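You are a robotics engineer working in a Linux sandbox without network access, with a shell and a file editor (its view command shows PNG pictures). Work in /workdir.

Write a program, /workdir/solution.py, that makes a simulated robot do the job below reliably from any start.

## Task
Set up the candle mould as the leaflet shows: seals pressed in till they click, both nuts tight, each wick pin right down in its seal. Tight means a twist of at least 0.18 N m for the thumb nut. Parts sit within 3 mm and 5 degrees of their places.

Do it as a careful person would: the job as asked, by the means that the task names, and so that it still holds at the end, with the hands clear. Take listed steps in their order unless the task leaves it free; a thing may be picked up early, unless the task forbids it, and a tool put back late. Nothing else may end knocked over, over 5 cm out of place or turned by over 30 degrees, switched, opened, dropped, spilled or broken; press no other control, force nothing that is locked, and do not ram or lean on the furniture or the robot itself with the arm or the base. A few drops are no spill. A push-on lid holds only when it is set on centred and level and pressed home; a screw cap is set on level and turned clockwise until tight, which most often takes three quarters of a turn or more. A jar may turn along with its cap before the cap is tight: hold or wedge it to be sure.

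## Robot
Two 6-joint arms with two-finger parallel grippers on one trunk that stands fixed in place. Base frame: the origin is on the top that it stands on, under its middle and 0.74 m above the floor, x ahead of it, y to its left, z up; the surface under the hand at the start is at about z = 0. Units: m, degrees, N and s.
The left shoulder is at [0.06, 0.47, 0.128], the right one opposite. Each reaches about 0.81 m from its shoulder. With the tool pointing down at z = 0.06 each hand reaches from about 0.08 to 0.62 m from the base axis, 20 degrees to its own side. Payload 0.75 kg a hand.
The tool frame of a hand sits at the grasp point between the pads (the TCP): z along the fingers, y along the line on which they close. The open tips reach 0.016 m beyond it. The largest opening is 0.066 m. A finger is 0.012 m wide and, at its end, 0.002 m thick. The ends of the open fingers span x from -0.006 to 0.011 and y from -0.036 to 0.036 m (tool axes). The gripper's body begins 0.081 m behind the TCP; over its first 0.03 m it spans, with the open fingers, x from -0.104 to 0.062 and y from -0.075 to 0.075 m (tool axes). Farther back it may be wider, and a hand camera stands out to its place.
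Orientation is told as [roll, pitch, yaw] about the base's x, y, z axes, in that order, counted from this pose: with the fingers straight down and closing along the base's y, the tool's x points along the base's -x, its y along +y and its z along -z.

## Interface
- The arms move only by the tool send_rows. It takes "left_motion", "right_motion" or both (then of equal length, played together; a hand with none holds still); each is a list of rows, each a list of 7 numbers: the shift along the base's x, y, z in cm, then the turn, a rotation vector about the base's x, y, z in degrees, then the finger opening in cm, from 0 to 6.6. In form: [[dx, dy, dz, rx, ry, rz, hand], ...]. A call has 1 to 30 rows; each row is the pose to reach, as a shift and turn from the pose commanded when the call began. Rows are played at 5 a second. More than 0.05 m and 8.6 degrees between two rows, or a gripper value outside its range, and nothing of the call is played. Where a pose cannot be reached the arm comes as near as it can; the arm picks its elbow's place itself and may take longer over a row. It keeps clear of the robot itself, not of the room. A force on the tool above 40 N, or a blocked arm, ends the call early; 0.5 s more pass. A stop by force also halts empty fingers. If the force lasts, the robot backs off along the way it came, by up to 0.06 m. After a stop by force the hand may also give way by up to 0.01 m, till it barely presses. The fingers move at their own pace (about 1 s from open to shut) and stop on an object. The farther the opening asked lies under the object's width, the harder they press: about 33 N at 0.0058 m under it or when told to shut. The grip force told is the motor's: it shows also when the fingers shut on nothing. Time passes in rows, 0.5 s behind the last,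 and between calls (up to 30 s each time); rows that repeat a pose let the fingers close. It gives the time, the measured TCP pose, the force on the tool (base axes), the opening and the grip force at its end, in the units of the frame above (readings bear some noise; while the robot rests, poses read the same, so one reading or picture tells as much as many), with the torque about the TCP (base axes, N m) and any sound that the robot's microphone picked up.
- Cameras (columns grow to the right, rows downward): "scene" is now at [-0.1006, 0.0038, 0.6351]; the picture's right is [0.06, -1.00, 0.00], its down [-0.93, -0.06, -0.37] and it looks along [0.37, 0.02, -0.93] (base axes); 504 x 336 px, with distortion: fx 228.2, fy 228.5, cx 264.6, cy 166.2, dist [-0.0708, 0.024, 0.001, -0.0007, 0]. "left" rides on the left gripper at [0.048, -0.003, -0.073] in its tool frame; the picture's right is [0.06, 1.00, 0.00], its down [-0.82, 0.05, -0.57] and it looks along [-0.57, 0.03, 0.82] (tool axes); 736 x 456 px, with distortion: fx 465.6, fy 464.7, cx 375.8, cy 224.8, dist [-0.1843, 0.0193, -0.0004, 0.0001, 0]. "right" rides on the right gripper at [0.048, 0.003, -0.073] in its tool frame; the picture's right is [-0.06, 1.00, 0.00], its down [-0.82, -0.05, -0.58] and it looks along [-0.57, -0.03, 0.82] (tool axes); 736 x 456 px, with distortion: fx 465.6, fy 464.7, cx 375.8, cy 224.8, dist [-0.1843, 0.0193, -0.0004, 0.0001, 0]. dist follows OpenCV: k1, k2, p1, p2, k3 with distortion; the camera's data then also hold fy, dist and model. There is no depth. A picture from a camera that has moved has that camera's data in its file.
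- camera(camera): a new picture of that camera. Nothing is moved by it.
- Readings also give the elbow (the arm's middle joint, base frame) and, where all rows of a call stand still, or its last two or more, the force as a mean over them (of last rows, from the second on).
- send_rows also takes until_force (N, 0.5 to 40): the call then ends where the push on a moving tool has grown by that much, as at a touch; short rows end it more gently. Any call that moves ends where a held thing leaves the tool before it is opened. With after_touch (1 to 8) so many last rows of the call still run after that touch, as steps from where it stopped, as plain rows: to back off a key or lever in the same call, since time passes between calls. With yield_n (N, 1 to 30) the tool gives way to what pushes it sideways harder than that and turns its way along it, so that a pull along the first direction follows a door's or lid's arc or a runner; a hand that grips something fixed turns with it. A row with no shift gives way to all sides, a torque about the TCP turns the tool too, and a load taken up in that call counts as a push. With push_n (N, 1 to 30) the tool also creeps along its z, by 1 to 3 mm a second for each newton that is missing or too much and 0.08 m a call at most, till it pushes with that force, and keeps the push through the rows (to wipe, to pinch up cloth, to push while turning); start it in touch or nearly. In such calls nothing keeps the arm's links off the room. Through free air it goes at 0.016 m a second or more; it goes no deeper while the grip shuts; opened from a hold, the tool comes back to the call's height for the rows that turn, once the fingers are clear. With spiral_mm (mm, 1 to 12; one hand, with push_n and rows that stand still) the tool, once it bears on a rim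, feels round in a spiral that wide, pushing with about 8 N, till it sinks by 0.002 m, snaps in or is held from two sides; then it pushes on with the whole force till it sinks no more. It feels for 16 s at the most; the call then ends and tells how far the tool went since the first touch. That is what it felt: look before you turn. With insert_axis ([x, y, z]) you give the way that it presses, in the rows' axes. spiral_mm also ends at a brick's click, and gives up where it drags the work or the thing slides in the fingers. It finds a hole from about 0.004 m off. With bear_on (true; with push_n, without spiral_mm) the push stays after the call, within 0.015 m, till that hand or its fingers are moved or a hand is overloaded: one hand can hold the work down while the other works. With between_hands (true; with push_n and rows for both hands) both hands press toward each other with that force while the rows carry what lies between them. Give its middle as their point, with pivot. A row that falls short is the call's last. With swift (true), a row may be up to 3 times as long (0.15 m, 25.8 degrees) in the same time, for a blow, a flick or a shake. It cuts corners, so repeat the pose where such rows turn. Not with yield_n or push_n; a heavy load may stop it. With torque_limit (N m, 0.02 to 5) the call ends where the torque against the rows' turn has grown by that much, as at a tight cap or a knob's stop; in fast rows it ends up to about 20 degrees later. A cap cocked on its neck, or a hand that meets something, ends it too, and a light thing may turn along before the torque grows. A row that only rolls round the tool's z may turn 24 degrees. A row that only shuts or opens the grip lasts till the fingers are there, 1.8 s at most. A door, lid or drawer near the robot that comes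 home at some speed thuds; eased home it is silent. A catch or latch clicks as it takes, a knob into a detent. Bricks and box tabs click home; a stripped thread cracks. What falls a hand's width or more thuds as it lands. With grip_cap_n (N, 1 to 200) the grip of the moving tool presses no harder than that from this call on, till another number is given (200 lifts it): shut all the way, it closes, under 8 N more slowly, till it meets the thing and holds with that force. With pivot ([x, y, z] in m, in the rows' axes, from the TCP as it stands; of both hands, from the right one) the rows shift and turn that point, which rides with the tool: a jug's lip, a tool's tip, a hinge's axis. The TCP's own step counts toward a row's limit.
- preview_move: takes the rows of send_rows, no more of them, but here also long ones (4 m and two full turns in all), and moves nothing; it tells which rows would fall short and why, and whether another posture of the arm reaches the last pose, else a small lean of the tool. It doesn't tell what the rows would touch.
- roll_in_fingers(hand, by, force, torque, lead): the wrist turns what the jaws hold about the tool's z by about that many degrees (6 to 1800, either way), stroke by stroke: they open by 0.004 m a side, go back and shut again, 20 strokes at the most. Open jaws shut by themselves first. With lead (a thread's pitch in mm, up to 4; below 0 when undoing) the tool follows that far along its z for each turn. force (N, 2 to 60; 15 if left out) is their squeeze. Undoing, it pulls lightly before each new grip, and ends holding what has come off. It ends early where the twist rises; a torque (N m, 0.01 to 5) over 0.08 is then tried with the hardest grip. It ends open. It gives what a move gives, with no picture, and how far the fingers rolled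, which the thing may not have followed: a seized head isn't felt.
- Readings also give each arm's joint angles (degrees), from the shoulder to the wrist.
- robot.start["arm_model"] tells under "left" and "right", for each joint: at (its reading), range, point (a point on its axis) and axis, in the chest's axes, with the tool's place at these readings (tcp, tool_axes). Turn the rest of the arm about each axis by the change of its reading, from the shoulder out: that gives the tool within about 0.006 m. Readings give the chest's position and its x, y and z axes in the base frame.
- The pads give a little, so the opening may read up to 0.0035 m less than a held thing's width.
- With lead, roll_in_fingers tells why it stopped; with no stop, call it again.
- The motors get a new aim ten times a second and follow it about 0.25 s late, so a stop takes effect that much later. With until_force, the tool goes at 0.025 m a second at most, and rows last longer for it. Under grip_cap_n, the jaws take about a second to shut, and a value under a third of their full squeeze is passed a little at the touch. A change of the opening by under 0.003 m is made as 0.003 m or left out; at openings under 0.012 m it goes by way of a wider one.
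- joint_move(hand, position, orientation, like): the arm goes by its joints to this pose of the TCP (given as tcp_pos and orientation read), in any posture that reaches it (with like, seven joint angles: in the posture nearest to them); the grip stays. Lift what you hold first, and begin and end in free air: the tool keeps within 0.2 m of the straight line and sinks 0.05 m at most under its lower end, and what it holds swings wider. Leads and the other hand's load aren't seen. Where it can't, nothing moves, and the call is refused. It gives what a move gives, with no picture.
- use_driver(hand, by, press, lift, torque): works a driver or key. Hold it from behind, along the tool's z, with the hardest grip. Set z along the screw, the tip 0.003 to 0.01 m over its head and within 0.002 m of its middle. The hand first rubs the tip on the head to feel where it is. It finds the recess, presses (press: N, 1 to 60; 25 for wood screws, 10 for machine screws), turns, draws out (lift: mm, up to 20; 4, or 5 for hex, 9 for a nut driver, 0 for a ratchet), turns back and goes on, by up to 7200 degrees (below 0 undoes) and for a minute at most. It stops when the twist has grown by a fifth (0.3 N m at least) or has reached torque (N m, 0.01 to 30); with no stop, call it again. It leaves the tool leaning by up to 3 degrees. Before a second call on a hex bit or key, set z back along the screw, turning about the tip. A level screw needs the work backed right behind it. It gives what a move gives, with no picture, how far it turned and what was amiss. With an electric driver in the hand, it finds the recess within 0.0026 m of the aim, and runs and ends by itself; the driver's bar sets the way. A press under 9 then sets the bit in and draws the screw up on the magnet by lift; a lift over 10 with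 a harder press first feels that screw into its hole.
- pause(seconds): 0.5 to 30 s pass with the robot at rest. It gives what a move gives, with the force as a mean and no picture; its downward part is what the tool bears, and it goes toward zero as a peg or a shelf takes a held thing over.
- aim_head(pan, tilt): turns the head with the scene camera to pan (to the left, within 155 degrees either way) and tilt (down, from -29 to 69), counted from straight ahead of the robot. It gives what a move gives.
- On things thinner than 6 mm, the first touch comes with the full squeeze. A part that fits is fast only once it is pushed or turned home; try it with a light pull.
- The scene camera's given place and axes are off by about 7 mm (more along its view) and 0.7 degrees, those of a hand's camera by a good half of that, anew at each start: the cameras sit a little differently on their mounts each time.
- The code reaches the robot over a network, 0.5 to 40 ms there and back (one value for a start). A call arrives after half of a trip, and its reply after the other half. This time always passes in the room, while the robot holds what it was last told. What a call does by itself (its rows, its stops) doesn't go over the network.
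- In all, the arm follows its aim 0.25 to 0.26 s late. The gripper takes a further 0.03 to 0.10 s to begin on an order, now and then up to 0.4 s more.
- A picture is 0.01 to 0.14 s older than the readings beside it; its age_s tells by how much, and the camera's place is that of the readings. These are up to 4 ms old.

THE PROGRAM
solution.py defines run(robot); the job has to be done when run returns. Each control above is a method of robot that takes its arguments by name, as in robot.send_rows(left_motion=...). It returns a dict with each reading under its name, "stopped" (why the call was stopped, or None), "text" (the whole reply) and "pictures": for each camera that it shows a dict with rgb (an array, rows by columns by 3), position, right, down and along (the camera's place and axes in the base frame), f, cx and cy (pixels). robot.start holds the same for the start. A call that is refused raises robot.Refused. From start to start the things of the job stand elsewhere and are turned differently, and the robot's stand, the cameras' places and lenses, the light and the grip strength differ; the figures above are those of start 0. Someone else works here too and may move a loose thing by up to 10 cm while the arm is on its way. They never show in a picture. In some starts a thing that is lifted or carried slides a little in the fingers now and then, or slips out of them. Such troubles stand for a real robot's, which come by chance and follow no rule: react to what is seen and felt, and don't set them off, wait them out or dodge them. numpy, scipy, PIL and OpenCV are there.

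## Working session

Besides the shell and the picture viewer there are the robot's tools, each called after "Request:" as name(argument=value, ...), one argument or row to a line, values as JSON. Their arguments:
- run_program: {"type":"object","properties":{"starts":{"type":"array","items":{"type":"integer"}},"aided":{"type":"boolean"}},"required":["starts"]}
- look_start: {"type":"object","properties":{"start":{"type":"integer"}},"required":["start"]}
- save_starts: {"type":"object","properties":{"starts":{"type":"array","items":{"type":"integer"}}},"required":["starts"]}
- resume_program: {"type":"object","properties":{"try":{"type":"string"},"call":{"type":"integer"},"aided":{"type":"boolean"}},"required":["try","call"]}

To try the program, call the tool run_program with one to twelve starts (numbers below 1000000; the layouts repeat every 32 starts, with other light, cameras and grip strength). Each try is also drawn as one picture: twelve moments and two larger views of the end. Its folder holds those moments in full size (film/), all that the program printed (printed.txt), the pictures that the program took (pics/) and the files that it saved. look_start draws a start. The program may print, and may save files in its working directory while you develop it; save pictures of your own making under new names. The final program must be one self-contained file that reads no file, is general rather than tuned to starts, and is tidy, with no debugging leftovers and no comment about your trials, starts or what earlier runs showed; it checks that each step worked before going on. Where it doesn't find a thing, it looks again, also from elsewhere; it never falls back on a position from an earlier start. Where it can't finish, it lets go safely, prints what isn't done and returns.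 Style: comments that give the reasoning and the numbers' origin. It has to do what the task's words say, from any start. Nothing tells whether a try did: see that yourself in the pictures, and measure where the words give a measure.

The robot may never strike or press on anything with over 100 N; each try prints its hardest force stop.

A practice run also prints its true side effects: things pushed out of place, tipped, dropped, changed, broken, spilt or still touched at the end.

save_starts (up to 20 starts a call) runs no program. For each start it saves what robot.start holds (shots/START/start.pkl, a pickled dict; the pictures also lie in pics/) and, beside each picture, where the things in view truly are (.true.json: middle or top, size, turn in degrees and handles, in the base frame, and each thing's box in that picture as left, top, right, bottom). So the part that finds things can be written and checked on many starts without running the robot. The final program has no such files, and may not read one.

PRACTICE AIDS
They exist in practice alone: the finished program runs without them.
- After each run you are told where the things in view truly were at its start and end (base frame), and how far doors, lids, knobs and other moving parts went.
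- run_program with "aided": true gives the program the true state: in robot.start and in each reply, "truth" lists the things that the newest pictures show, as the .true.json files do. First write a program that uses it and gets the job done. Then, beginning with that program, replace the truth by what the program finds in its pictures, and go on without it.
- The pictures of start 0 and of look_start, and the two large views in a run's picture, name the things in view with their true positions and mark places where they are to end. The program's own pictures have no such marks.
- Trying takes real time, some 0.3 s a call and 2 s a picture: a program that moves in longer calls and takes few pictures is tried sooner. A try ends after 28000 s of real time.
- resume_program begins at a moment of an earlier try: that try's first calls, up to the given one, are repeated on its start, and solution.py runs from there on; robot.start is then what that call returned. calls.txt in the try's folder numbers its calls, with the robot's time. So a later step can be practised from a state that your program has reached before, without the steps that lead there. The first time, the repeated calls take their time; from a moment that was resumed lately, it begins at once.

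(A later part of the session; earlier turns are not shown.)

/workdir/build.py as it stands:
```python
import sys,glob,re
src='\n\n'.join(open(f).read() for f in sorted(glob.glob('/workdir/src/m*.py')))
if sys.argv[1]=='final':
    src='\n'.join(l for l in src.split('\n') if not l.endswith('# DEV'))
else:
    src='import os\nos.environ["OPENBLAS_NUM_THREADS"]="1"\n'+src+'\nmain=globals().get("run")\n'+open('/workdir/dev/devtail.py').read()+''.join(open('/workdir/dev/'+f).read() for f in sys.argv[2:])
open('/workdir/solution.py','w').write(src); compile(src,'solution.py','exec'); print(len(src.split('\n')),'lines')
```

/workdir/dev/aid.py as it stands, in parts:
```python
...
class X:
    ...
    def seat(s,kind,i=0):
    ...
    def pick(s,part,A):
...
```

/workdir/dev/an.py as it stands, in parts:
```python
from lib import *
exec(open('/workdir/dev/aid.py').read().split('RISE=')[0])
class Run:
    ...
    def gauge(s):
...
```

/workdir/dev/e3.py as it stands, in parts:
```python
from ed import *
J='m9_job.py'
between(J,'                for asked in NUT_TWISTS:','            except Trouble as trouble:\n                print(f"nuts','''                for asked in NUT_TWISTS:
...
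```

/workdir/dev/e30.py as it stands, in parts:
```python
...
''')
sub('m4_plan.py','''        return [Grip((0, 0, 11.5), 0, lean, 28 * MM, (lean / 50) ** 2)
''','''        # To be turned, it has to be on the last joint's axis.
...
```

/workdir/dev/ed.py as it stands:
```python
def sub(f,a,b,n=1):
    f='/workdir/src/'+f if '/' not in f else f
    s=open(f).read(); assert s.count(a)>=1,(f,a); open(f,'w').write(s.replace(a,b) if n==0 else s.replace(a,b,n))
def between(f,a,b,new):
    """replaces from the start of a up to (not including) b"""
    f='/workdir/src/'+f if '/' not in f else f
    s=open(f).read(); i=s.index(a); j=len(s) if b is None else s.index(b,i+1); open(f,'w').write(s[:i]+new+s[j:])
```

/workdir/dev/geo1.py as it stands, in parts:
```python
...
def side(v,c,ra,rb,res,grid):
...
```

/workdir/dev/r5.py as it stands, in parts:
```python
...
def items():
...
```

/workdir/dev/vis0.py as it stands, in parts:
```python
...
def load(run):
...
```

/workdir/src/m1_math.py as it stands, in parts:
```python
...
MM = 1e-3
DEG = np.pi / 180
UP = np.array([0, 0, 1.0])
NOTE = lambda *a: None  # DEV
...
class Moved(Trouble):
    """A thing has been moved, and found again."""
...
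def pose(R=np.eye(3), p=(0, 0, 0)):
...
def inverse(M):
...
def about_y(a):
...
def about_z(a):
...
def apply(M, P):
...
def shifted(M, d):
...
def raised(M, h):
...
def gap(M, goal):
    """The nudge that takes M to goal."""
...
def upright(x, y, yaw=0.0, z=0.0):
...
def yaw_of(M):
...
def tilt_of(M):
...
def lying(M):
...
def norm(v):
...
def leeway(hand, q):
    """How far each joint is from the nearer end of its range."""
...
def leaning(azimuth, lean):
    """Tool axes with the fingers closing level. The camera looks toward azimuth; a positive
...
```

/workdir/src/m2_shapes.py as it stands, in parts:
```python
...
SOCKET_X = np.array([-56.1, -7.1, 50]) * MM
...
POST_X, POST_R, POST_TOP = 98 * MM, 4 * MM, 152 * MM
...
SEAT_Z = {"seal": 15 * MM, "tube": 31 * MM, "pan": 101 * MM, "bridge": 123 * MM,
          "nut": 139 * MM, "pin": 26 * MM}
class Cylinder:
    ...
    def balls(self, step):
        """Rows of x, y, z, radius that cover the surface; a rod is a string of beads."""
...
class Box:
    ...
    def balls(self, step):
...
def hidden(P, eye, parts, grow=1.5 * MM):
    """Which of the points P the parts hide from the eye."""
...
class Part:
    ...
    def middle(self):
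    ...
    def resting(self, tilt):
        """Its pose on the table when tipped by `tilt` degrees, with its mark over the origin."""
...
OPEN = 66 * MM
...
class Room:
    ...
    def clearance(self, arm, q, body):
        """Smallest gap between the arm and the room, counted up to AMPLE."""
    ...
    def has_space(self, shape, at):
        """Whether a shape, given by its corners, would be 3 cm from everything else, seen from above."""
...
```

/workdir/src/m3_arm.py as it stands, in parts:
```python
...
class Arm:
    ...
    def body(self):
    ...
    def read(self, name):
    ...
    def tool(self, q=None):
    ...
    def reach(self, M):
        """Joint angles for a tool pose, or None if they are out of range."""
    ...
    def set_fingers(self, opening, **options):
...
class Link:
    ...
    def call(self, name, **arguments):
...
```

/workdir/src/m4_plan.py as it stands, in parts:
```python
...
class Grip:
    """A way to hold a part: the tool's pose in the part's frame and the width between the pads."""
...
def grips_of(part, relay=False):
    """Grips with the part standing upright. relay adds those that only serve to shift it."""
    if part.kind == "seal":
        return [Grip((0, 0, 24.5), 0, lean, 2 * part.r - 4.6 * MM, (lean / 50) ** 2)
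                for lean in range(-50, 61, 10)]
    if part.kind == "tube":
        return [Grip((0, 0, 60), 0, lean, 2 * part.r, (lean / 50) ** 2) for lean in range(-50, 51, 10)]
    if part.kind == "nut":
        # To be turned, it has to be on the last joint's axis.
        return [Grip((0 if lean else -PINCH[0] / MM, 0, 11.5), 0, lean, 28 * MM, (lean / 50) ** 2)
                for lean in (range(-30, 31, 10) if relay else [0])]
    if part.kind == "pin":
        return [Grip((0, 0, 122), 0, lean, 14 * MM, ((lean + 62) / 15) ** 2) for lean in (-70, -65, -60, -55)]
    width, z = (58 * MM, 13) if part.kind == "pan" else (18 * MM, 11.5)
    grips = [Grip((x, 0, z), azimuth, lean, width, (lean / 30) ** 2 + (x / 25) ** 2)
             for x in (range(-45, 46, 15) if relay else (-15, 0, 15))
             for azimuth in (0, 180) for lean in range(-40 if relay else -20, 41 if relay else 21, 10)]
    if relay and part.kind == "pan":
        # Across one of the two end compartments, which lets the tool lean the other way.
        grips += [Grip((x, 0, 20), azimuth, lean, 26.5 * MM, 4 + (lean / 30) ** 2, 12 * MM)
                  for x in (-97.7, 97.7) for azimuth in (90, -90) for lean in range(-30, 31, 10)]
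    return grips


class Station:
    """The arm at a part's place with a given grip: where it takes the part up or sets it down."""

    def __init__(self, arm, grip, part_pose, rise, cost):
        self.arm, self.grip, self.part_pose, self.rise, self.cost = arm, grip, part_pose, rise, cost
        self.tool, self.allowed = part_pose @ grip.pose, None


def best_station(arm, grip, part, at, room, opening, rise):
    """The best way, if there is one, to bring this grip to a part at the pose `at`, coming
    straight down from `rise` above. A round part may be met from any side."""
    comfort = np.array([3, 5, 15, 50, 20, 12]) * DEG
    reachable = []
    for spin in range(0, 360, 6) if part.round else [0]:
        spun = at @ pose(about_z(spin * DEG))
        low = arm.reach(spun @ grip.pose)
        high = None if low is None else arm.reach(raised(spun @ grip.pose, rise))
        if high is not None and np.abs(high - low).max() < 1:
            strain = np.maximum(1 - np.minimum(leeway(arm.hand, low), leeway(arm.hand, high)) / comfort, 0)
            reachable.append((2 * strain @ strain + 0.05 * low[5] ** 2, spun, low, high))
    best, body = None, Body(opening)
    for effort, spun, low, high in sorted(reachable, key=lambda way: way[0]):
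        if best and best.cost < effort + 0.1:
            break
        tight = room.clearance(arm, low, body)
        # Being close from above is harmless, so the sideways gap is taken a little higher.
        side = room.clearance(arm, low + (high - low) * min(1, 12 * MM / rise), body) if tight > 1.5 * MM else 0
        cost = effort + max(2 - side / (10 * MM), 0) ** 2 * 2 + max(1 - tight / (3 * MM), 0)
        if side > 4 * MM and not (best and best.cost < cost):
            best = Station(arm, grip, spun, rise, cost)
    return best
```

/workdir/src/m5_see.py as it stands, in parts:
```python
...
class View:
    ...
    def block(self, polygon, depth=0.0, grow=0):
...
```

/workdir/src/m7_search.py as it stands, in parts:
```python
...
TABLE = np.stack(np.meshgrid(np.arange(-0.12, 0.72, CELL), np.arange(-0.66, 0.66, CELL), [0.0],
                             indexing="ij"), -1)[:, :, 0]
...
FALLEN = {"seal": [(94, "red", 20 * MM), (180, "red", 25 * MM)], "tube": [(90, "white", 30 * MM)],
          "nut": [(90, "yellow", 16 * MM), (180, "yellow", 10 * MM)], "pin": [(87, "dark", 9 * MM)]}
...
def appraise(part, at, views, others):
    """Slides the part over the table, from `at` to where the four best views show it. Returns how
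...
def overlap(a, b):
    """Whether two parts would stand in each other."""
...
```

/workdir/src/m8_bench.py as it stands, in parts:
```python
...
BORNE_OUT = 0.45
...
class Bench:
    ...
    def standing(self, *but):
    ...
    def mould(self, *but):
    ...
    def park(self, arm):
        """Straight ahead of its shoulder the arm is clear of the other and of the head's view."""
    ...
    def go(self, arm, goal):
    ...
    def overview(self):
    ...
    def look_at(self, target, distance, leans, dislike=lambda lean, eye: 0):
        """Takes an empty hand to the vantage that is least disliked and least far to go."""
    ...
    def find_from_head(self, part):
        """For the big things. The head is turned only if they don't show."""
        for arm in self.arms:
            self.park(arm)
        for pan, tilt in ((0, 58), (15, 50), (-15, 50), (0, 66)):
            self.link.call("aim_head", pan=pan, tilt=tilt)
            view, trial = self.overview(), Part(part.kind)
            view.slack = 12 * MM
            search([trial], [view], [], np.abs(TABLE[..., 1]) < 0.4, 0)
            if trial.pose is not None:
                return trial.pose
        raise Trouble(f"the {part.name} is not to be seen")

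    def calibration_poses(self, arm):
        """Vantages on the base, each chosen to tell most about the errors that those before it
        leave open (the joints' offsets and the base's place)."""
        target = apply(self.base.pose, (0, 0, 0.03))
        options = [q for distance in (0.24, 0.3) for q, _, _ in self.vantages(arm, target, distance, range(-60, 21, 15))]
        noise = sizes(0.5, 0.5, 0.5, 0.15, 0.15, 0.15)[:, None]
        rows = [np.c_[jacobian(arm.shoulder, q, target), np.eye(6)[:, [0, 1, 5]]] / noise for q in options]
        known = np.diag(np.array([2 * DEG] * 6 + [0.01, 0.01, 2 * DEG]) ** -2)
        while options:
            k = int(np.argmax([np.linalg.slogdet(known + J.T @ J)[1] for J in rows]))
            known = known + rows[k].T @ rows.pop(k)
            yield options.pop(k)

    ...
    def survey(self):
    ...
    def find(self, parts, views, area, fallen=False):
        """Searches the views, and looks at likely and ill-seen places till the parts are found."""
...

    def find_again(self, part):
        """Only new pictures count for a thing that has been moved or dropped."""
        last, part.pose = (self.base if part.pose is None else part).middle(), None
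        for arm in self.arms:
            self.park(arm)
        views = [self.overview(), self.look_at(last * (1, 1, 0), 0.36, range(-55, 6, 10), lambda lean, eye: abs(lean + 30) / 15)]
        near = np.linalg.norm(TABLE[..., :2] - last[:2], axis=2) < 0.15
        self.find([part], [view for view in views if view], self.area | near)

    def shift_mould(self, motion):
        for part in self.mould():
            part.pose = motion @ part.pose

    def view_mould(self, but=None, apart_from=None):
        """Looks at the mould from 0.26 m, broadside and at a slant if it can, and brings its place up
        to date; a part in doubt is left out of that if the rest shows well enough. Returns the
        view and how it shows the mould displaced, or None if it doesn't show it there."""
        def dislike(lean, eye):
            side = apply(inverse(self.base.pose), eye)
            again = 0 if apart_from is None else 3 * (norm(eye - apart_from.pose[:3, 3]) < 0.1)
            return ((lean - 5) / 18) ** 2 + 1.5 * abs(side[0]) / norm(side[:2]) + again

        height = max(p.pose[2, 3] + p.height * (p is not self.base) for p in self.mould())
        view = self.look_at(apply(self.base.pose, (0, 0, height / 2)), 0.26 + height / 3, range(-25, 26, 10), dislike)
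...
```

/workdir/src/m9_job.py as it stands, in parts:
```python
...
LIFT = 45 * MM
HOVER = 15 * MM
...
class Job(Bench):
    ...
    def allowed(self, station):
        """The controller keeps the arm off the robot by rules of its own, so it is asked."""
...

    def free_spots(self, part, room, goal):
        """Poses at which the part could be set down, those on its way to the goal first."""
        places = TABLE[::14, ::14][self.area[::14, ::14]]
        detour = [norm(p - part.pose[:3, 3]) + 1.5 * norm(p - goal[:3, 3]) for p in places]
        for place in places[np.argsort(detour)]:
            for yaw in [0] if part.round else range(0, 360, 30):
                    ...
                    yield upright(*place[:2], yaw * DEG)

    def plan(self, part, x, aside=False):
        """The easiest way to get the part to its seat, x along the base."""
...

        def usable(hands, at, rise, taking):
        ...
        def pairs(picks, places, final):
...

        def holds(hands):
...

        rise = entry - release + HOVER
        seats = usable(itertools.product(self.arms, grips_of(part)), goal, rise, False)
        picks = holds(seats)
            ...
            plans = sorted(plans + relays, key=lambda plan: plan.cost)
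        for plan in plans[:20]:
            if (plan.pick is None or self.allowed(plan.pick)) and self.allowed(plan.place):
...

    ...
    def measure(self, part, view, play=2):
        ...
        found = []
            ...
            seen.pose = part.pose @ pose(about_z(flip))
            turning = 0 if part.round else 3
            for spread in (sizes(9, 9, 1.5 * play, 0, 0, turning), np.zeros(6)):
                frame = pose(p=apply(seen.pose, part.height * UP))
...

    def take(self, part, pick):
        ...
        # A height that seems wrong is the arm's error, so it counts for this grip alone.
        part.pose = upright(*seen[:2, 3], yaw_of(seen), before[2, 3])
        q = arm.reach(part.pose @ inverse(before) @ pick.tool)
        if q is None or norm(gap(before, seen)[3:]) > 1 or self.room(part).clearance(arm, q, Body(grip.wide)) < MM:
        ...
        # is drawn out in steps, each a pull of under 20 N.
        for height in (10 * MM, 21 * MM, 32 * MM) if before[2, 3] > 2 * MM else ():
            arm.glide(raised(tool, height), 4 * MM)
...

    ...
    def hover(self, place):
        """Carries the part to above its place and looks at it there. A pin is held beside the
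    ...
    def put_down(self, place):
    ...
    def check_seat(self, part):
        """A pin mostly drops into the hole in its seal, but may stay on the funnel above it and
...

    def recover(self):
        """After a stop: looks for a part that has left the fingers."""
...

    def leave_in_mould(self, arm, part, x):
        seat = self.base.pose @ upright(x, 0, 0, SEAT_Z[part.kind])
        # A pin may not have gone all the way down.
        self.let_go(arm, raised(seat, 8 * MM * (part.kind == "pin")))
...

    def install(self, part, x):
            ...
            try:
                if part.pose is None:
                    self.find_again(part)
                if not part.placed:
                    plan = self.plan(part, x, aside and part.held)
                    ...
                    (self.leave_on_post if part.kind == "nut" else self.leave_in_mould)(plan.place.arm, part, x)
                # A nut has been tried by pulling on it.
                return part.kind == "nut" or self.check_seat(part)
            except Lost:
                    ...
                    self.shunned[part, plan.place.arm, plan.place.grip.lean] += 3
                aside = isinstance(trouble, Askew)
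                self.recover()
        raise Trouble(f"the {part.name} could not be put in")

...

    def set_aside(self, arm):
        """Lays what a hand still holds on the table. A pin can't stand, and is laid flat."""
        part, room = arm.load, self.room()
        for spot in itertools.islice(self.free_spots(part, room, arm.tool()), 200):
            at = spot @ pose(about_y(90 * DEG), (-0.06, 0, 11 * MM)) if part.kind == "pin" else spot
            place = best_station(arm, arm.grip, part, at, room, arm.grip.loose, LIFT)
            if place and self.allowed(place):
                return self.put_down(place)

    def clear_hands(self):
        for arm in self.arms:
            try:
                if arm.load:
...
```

```bash
cd /workdir/dev; cat > /tmp/e4.py <<'E'
import sys; sys.path.insert(0,'/workdir/dev')
from ed import *
sub('m4_plan.py','''    """Grips with the part standing upright. relay adds those that only serve to shift it."""''',
'''    """Grips by which the part can go into the mould. relay adds those that only serve to shift it."""''')
sub('m4_plan.py','''        return [Grip((0, 0, 122), 0, lean, 14 * MM, ((lean + 62) / 15) ** 2) for lean in (-70, -65, -60, -55)]
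''','''        # A lying one is pinched above its axis, or the fingertips would meet the table.
        return [Grip((5.5 * lying(part.pose), 0, 122), 0, lean, 14 * MM, ((lean + 62) / 15) ** 2)
                for lean in (-70, -65, -60, -55)]
''')
sub('m4_plan.py','''class Station:''','''def turning_grips(part):
    """Grips round the widest place of a fallen seal, tube or nut. Taken with the fingers leaning
    one way and set down with them leaning the other, it makes a quarter turn: from lying to upright
    (leans about 45 degrees) or from upside down to lying (135). At 90 it is only shifted. The pinch
    stays 12.5 mm from an end that is on the table, so that the fingertips clear it."""
    best, grips = {"seal": 8, "tube": 45, "nut": 10.5}[part.kind], []
    for lean in (*range(35, 56, 5), 75, 90, 105, *range(125, 146, 5)):
        z = max(best, 12.5) if lean < 60 else min(best, part.height / MM - 12.5) if lean > 120 else best
        grips += [Grip((0, 0, z), 0, side * lean, 2 * part.solids[0].r, 0) for side in (1, -1)]
    return grips


def likenesses(part, at):
    """The poses in which the part looks as it does at `at`, with its y, the way the fingers close, level."""
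    poses = [at @ pose(about_z(spin * DEG)) for spin in range(0, 360, 360 if not part.round else 180 if lying(at) else 6)]
    if part.kind == "tube" and lying(at):
        poses += [M @ pose(about_y(np.pi), part.height * UP) for M in poses]
    return poses


class Station:''')
sub('m4_plan.py','''    straight down from `rise` above. A round part may be met from any side."""''','''    straight down from `rise` above."""''')
sub('m4_plan.py','''    for spin in range(0, 360, 6) if part.round else [0]:
        spun = at @ pose(about_z(spin * DEG))
''','''    for spun in likenesses(part, at):
''')

between('m8_bench.py','    def find_again(self, part):','    def shift_mould','''    def find_again(self, part):
        """Only new pictures count for a thing that has been moved or dropped."""
        last, part.pose = (self.base if part.pose is None else part).middle(), None
        for arm in self.arms:
            self.park(arm)
        views = [self.overview(), self.look_at(last * (1, 1, 0), 0.36, range(-55, 6, 10), lambda lean, eye: abs(lean + 30) / 15)]
        near = np.linalg.norm(TABLE[..., :2] - last[:2], axis=2) < 0.15
        self.find([part], [view for view in views if view], self.area | near, fallen=True)
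        if part.kind in ("seal", "nut") and not lying(part.pose):
            self.tell_way_up(part)

    def tell_way_up(self, part):
        """From above, a seal or a nut looks much the same upside down; at a slant it doesn't."""
        target, others = part.middle(), self.standing(part)
        view = self.look_at(target, 0.22, range(-15, 26, 10),
                            lambda lean, eye: abs(lean - 5) / 12 + 5 * hidden(target[None], eye, others, 12 * MM)[0])
        ways = [appraise(part, upright(*target[:2]) @ part.resting(tilt), [view], others) for tilt in (0, 180) if view]
        NOTE("way up", [way[:2] for way in ways])  # DEV
        support, _, at = max(ways, key=lambda way: way[0], default=(0, 0, None))
        if support > BORNE_OUT:
            part.pose = at

''')

between('m9_job.py','    def free_spots(self','    def plan(self','''    def free_spots(self, part, tilt, room, goal):
        """Poses at which the part could be set down with this tilt, those on its way to the goal first."""
        places, stance = TABLE[::14, ::14][self.area[::14, ::14]], part.resting(tilt)
        detour = [norm(p - part.pose[:3, 3]) + 1.5 * norm(p - goal[:3, 3]) for p in places]
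        for place in places[np.argsort(detour)]:
            for yaw in [0] if part.round and not tilt else range(0, 360, 30):
                if place[0] > 0.08 and room.has_space(apply(stance, part.corners), upright(*place[:2], yaw * DEG)):
                    yield upright(*place[:2], yaw * DEG) @ stance

''')
between('m9_job.py','        rise = entry - release + HOVER\n','        for plan in plans[:20]:','''        def onward(spot):
            """The costs of the ways from a spot to the seat."""
            if part.kind == "pin" or not lying(spot):
                return [plan.cost for plan in pairs(usable(seats, spot, LIFT, True), seats, True)]
            righting = [grip for grip in turning_grips(part) if abs(grip.lean) < 60]
            return [10 + pick.cost for pick in usable(itertools.product(self.arms, righting), spot, LIFT, True).values()]

        def relays(picks, tilt):
            picks, found = {hand: pick for hand, pick in picks.items() if abs(abs(hand[1].lean) - tilt) <= 60}, []
            for spot in self.free_spots(part, tilt, room, goal) if picks else []:
                rest = onward(spot)
                for plan in pairs(picks, usable(picks, spot, LIFT, False), False)[:3] if rest else []:
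                    plan.cost += min(rest) + 5
                    found.append(plan)
                if len(found) > 20:
                    break
            return found

        rise = entry - release + HOVER
        seats = usable(itertools.product(self.arms, grips_of(part)), goal, rise, False)
        picks = holds(seats)
        plans = [] if aside else pairs(picks, usable(picks, goal, rise, False) if part.held else seats, True)
        # A cost over 10 means gaps of a few millimetres; a change of grip is safer than that.
        if not (plans and (plans[0].cost < 10 or part.kind == "pin")):
            seats = dict(sorted(seats.items(), key=lambda item: item[1].cost + item[0][1].cost)[:8])
            fallen = tilt_of(part.pose) > 45 * DEG and part.kind in FALLEN
            grips = turning_grips(part) if fallen and part.kind != "pin" else grips_of(part, relay=True)
            picks = holds(itertools.product(self.arms, grips))
            more = [] if part.kind == "pin" else relays(picks, 0)
            if fallen and min([plan.cost for plan in more], default=np.inf) > 20:
                more += relays(picks, FALLEN[part.kind][0][0])
            plans = sorted(plans + more, key=lambda plan: plan.cost)
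''')
sub('m9_job.py','''            turning = 0 if part.round else 3
''','''            turning = 5 if lying(part.pose) else 0 if part.round else 3
''')
sub('m9_job.py','''        part.pose = upright(*seen[:2, 3], yaw_of(seen), before[2, 3])
''','''        part.pose = raised(seen, before[2, 3] - seen[2, 3])
''')
sub('m9_job.py','''if before[2, 3] > 2 * MM else ():''','''if apply(before, part.corners)[:, 2].min() > 2 * MM else ():''')
between('m9_job.py','    def recover(self):','    def leave_in_mould','''    def seat(self, part, x):
        return self.base.pose @ upright(x, 0, 0, SEAT_Z[part.kind])

    def recover(self, arm, x):
        """Looks for the held part if it has left the fingers; first in its seat, if it was over that."""
        self.link.call("pause", seconds=1.5)
        if arm.read("opening") > arm.grip.width * 0.6:
            return
        part, arm.load = arm.load, None
        part.pose, part.held, part.squash = arm.tool() @ inverse(arm.grasp), False, 1.0
        print(f"The {part.name} has slipped out of the fingers.")
        if norm(gap(part.pose, self.seat(part, x))[:2]) < 8 * MM:
            part.pose, part.placed = self.seat(part, x), True
        else:
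            self.find_again(part)

''')
sub('m9_job.py','''        seat = self.base.pose @ upright(x, 0, 0, SEAT_Z[part.kind])
        # A pin''','''        seat = self.seat(part, x)
        # A pin''')
sub('m9_job.py','''            try:
                if part.pose is None:
''','''            try:
                for arm in self.arms:
                    if arm.load:
                        self.recover(arm, x)
                if part.pose is None:
''')
sub('m9_job.py','''                # A nut has been tried by pulling on it.
                return part.kind == "nut" or self.check_seat(part)''','''                # A nut that has been screwed on has been tried by pulling on it.
                return part.turned or self.check_seat(part)''')
sub('m9_job.py','''                aside = isinstance(trouble, Askew)
                self.recover()
''','''                aside = isinstance(trouble, Askew)
''')
between('m9_job.py','    def set_aside(self','    def clear_hands','''    def set_aside(self, arm):
        """Puts what a hand still holds on the table, lying if it can't stand. The fingertips reach
        4 mm beyond a pin's head."""
        part, room = arm.load, self.room()
        tilt = FALLEN[part.kind][0][0] if part.kind == "pin" or abs(arm.grip.lean) > 60 else 0
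        for spot in itertools.islice(self.free_spots(part, tilt, room, arm.tool()), 200):
            at = raised(spot, 5 * MM * (part.kind == "pin"))
            place = best_station(arm, arm.grip, part, at, room, arm.grip.loose, LIFT)
            if place and self.allowed(place):
                return self.put_down(place)

''')
E
python3 /tmp/e4.py; cat > fp.py <<'E'
# offline feasibility of plans for fallen parts
from ft import *
r=Run(sys.argv[1]); G=r.gauge(); cal=[n for n in r.notes if n[1]=='calibration'][-1]; f=[n for n in r.notes if n[1]=='find' and not n[2]][0]
class R: start={}
def make(kind,size):
    job=Job(R); job.allowed=lambda s:True
    for name,at in f[4]: next(p for p in [job.base,job.leaflet]+job.kit if p.name==name and p.pose is None).pose=at
    pins=np.array([p.pose[:2,3] for p in job.kit if p.kind=='pin']); al=np.linalg.svd(pins-pins.mean(0))[2][0]; job.block.pose=upright(*pins.mean(0),np.arctan2(al[1],al[0]))
    x,y=job.base.pose[:2,3]; job.area=(np.abs(TABLE[..., 0] - x) < 0.36) & (np.abs(TABLE[..., 1] - y) < 0.53); job.neighbours=[Box((-200, 300), (-800, -515), (0, 110)).balls(0.02) + (x, y, 0, 0)]
    order=list(SEAT_Z); nuts=[-POST_X,POST_X]
    for p in job.kit:
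        if order.index(p.kind)<order.index(kind): p.placed=True; p.pose=job.seat(p,SOCKET_X[p.size] if p.r else nuts.pop() if p.kind=='nut' else 0)
    return job,next(p for p in job.kit if p.kind==kind and p.size==size)
rng=np.random.default_rng(1)
for kind,size,tilt in (('seal',0,94),('seal',2,180),('tube',1,90),('nut',None,90),('nut',None,180),('pin',None,87)):
    out=[]
    for k in range(int(sys.argv[2])):
        job,part=make(kind,size)
        while True:
            part.pose=upright(rng.uniform(.14,.52),rng.uniform(-.3,.05) if kind=='nut' else rng.uniform(-.05,.4),rng.uniform(-3.14,3.14))@part.resting(tilt)
            if not any(overlap(part,o) for o in job.standing(part)): break
        x=SOCKET_X[size] if part.r else POST_X if kind=='nut' else SOCKET_X[2]; t0=time.time(); s='(%d,%d)'%tuple(part.middle()[:2]*100)
        for n in range(6):
            try: p=job.plan(part,x)
            except Trouble: s+=' FAIL'; break
            s+=' %s%d/%.0f'%(p.place.arm.hand[0],p.place.grip.lean,p.cost)
            if p.final: break
            part.pose=p.place.part_pose
        out.append(s+' %.0fs'%(time.time()-t0))
    print(kind,tilt,' | '.join(out),flush=True)
E
python3 fp.py 037_start1 10 > /tmp/a.txt & python3 fp.py 037_start13 10; wait; cat /tmp/a.txt
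```

```text
seal 94 (33,37) l-40/3 1s | (45,13) FAIL 1s | (15,28) l-40/3 1s | (26,30) l-40/4 1s | (21,6) FAIL 1s | (24,16) l-105/18 l-40/3 3s | (24,2) FAIL 1s | (15,18) l-75/17 l-40/3 2s | (16,23) FAIL 1s | (36,6) FAIL 1s
seal 180 (33,17) l140/15 r-40/1 3s | (19,31) l-125/17 l-50/4 3s | (43,3) r-140/15 l-40/1 3s | (21,-1) r145/15 l-40/1 4s | (46,34) l135/15 r-40/1 4s | (22,23) l-125/17 l-50/4 3s | (45,34) l135/15 r-40/1 4s | (23,29) l-125/17 l-50/4 3s | (45,-2) r-140/15 l-40/1 3s | (40,3) r-140/15 l-40/1 3s
tube 90 (18,23) l50/5 0s | (26,19) l-30/1 0s | (40,0) l-75/17 r-50/1 1s | (29,24) l-50/5 0s | (36,32) l-30/1 0s | (27,15) l90/16 l-30/1 1s | (33,30) l-30/2 0s | (46,0) r-55/8 r0/0 2s | (21,12) l-30/4 0s | (45,12) l-90/19 r-50/1 3s
nut 90 (37,-5) FAIL 0s | (25,-16) FAIL 0s | (21,4) l45/11 r0/1 5s | (42,-14) r45/8 r0/1 5s | (48,-29) r55/8 r0/1 4s | (51,-20) r-135/17 r55/9 r0/1 4s | (30,-16) FAIL 0s | (18,-22) r-90/16 r55/8 r0/1 27s | (46,-4) r125/18 r55/9 r0/1 5s | (24,-2) FAIL 0s
nut 180 (16,3) l-135/28 r55/14 r0/1 9s | (43,-11) r-125/18 r55/9 r0/1 8s | (15,-23) r-125/18 r55/8 r0/1 9s | (35,-24) r-125/17 r55/8 r0/1 7s | (19,-12) r135/18 r55/8 r0/1 11s | (41,-20) r-125/17 r50/8 r0/1 9s | (15,-23) r-125/18 r55/8 r0/1 7s | (46,2) r145/19 r55/9 r0/1 12s | (18,-17) r-135/17 r45/8 r0/1 9s | (36,-20) r-125/17 r55/8 r0/1 9s
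pin 87 (24,-6) FAIL 0s | (33,30) l-60/1 0s | (16,14) l-70/1 0s | (47,33) FAIL 0s | (16,17) r-60/3 0s | (23,19) FAIL 0s | (42,31) FAIL 0s | (35,42) l-70/1 0s | (45,2) r-70/8 0s | (19,17) l-60/1 0s
seal 94 (33,37) l-90/17 l50/7 3s | (45,13) FAIL 1s | (15,28) l55/8 r30/1 3s | (26,30) l50/5 1s | (21,6) l-45/9 r30/1 3s | (24,16) FAIL 1s | (50,27) l75/15 l55/7 l30/1 5s | (24,2) l90/19 r60/4 2s | (15,18) l50/4 1s | (16,23) l-105/15 l50/7 2s
seal 180 (33,17) l135/15 r-40/1 3s | (19,31) l135/15 r-40/1 5s | (43,3) r-140/15 l-50/1 2s | (21,-1) l140/17 r-40/1 4s | (46,34) l140/20 r-40/1 3s | (24,-4) r-145/17 r60/6 4s | (22,23) l135/16 r-40/1 5s | (50,1) r-135/15 l-50/1 2s | (47,14) l135/19 r-40/1 3s | (14,25) l135/15 r-40/1 7s
tube 90 (23,29) l-30/1 0s | (45,-2) r-50/5 0s | (20,11) l90/15 l-30/1 1s | (40,3) l-90/16 r-50/1 1s | (14,6) r-50/1 0s | (18,23) l50/8 0s | (26,19) l-30/1 0s | (16,6) r-50/7 0s | (40,0) r-50/3 0s | (29,24) l-40/6 0s
nut 90 (18,-22) r55/9 r0/1 3s | (25,-19) r-105/16 r55/8 r0/1 5s | (50,-2) FAIL 0s | (42,-9) r-90/16 r55/8 r0/1 7s | (40,-12) r-105/16 r55/8 r0/1 7s | (32,-22) r-75/16 r55/8 r0/1 5s | (43,-11) r-90/16 r55/8 r0/1 8s | (50,-15) FAIL 0s | (46,-25) r55/8 r0/1 4s | (21,-16) r55/9 r0/1 4s
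nut 180 (45,-16) r-125/17 l-35/8 r0/1 9s | (37,-5) r145/19 l55/8 r0/1 10s | (25,-16) r145/20 r50/8 r0/1 7s | (21,4) l-125/25 r55/9 r0/1 14s | (42,-14) r-125/17 l-35/8 r0/1 9s | (48,-29) r-125/17 r50/8 r0/1 7s | (37,-1) FAIL 4s | (30,-16) r-125/17 r55/8 r0/1 10s | (18,-22) r-125/19 r55/9 r0/1 6s | (46,-4) r-125/17 l-45/8 r0/1 8s
pin 87 (24,35) l-60/1 0s | (11,36) FAIL 0s | (12,-1) l-60/1 0s | (23,22) l-70/1 0s | (45,11) FAIL 0s | (17,8) FAIL 0s | (39,13) FAIL 0s | (51,38) l-70/1 0s | (23,14) FAIL 0s | (36,12) FAIL 0s
```

```bash
cd /workdir/dev; cat > /tmp/e5.py <<'E'
import sys; sys.path.insert(0,'/workdir/dev')
from ed import *
between('m4_plan.py','        # A lying one is pinched','    width, z = (58','''        # A lying one is pinched above its axis, or the fingertips would meet the table.
        leans = [side * lean for lean in range(60, 121, 15) for side in (1, -1)] if relay else (-70, -65, -60, -55)
        return [Grip((-5 * np.sign(lean) * lying(part.pose), 0, 122), 0, lean, 14 * MM,
                     0 if relay else ((lean + 62) / 15) ** 2) for lean in leans]
''')
E
python3 /tmp/e5.py; sed -i "s/^for kind,size,tilt in (.*$/for kind,size,tilt in eval(sys.argv[3]):/" fp.py; sed -i "s/s='(%d,%d)'%tuple(part.middle()\[:2\]\*100)/s='(%d,%d,%d)'%(*apply(part.pose,part.mark)[:2]*100,np.arctan2(part.pose[1,2],part.pose[0,2])\/DEG)/" fp.py; python3 fp.py 037_start1 30 "[('pin',None,87)]" > /tmp/a.txt & python3 fp.py 037_start13 16 "[('seal',0,94),('nut',None,90)]"; wait; cat /tmp/a.txt
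```

```text
seal 94 (33,37,-128) l-40/3 1s | (45,13,17) FAIL 1s | (15,28,13) l-40/3 1s | (26,30,-70) l-40/4 1s | (21,6,90) FAIL 1s | (24,16,172) l-105/18 l-40/3 2s | (24,2,169) FAIL 1s | (15,18,-14) l-75/17 l-40/3 2s | (16,23,126) FAIL 1s | (36,6,122) FAIL 1s | (19,31,65) l-40/3 1s | (43,3,108) l-40/6 1s | (21,-1,127) r90/16 r-50/2 2s | (46,34,-10) l75/18 l-50/9 3s | (24,-4,52) FAIL 1s | (41,32,-78) l125/20 r50/2 2s
nut 90 (22,-7,109) FAIL 0s | (50,-24,-6) r90/16 r55/8 r0/1 3s | (14,-6,150) r105/16 r55/8 r0/1 7s | (45,0,57) r105/17 r55/8 r0/1 4s | (23,-3,-103) FAIL 0s | (45,-27,117) r55/8 r0/1 3s | (20,-16,-65) r55/8 r0/1 2s | (40,-23,-37) r55/8 r0/1 3s | (14,-20,-28) r55/8 r0/1 2s | (18,-7,-43) r-90/16 r55/8 r0/1 4s | (41,-7,-24) r-75/16 r55/9 r0/1 13s | (46,-7,111) l-45/13 r0/1 4s | (51,-21,-87) r55/8 r0/1 3s | (16,-20,94) r90/16 r55/8 r0/1 3s | (40,-25,-44) r55/8 r0/1 3s | (36,0,81) FAIL 0s
pin 87 (33,37,-128) l-60/1 0s | (50,9,-27) l105/7 r-55/1 2s | (45,13,17) l-55/7 0s | (15,28,13) l-60/1 0s | (26,30,-70) l-70/1 0s | (21,6,90) FAIL 0s | (24,16,172) l-60/1 0s | (15,18,-14) l-60/1 0s | (16,23,126) l-70/2 0s | (36,6,122) FAIL 0s | (19,31,65) l-70/2 0s | (43,3,108) l-70/2 0s | (46,34,-10) l60/9 l-60/1 1s | (24,-4,52) FAIL 0s | (41,32,-78) l-105/9 l-60/1 2s | (22,23,109) l-70/1 0s | (50,1,-6) l120/8 r-55/1 2s | (47,14,32) l-60/4 0s | (14,25,150) l-90/6 l-60/1 1s | (23,29,-103) l-60/1 0s | (45,-2,117) l-60/1 0s | (20,11,-65) r-70/5 0s | (14,6,-28) l-60/1 0s | (18,23,-43) l-70/3 0s | (46,23,111) FAIL 0s | (26,19,-109) l-60/1 0s | (51,5,-87) FAIL 0s | (16,6,94) l-70/1 0s | (29,24,-15) l-70/2 0s | (36,32,81) l-60/1 0s
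```

```bash
cd /workdir; cat > dev/x16.py <<'E'

def main(robot):
    job=Job(robot); job.survey()
    rng=np.random.default_rng(int(abs(job.kit[0].pose[0,3])*1e6))
    def truths(part,near):
        T=job.link.latest.get('truth') or []; T=T if isinstance(T,list) else T['things']
        key={'seal':part.name,'tube':part.name.replace('tube','mould tube'),'nut':'thumb nut','pin':'wick pin'}[part.kind]
        return [(t['centre'],t['tilt']) for t in sorted([t for t in T if t['name']==key],key=lambda t:norm(near-t['centre']))[:1]]
    class Done(BaseException): pass
    state={}
    def put_in(place,misses):
        arm,part=place.arm,place.arm.load
        if not state['dropped']:
            room=job.room()
            for _ in range(20000):
                p=np.r_[rng.uniform(.15,.5),rng.uniform(-.3,.35),rng.uniform(.05,.16)]
                tool=pose(leaning(rng.uniform(0,6.28),rng.uniform(-110,110)*DEG),p); q=arm.reach(tool)
                tilt=tilt_of(tool@inverse(arm.grasp))/DEG
                if q is None or not state['tilt'][0]<tilt<state['tilt'][1] or leeway(arm.hand,q).min()<.1: continue
                if room.has_space(np.array([[-.03,-.03,0],[.03,.03,0]]),upright(*p[:2])) and room.clearance(arm,q,arm.body())>.02: break
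            else: print('no drop pose'); state['dropped']=True; return False
            job.go(arm,q); arm.set_fingers(arm.grip.wide); job.link.call('pause',seconds=1); arm.set_fingers(0); job.link.call('pause',seconds=2); state['dropped']=True
            job.overview(); print(len(robot.log),'DROP',part.name,'%.0f'%tilt,p*1000,truths(part,p)); raise Moved('staged')
        job.hover(place); print(len(robot.log),'READY',part.name,'lean',arm.grip.lean,'tilt %.0f'%(tilt_of(part.pose)/DEG),part.middle()*1000,truths(part,part.middle()))
        job.set_aside(arm); raise Done
    job.put_in=put_in
    order=[(0,(70,130)),(4,(60,120)),(8,(80,140)),(10,(60,120)),(2,(100,150)),(9,(80,140))]
    for i,tilts in order:
        part=job.kit[i]; state.update(dropped=False,tilt=tilts)
        x=SOCKET_X[part.size] if part.r else {'nut':POST_X*(1 if part.pose[1,3]<job.base.pose[1,3] else -1),'pin':SOCKET_X[1]}.get(part.kind,0)
        try: job.install(part,x)
        except Done: job.overview(); print('   left at',truths(part,part.middle()))
        except Trouble as e:
            print('FAILED',part.name,e)
            for a in job.arms:
                if a.load: a.set_fingers(OPEN); a.load.held=False; a.load=None
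            part.pose=upright(.8,.8)
E
python3 build.py dev x16.py
```

```text
2447 lines
```

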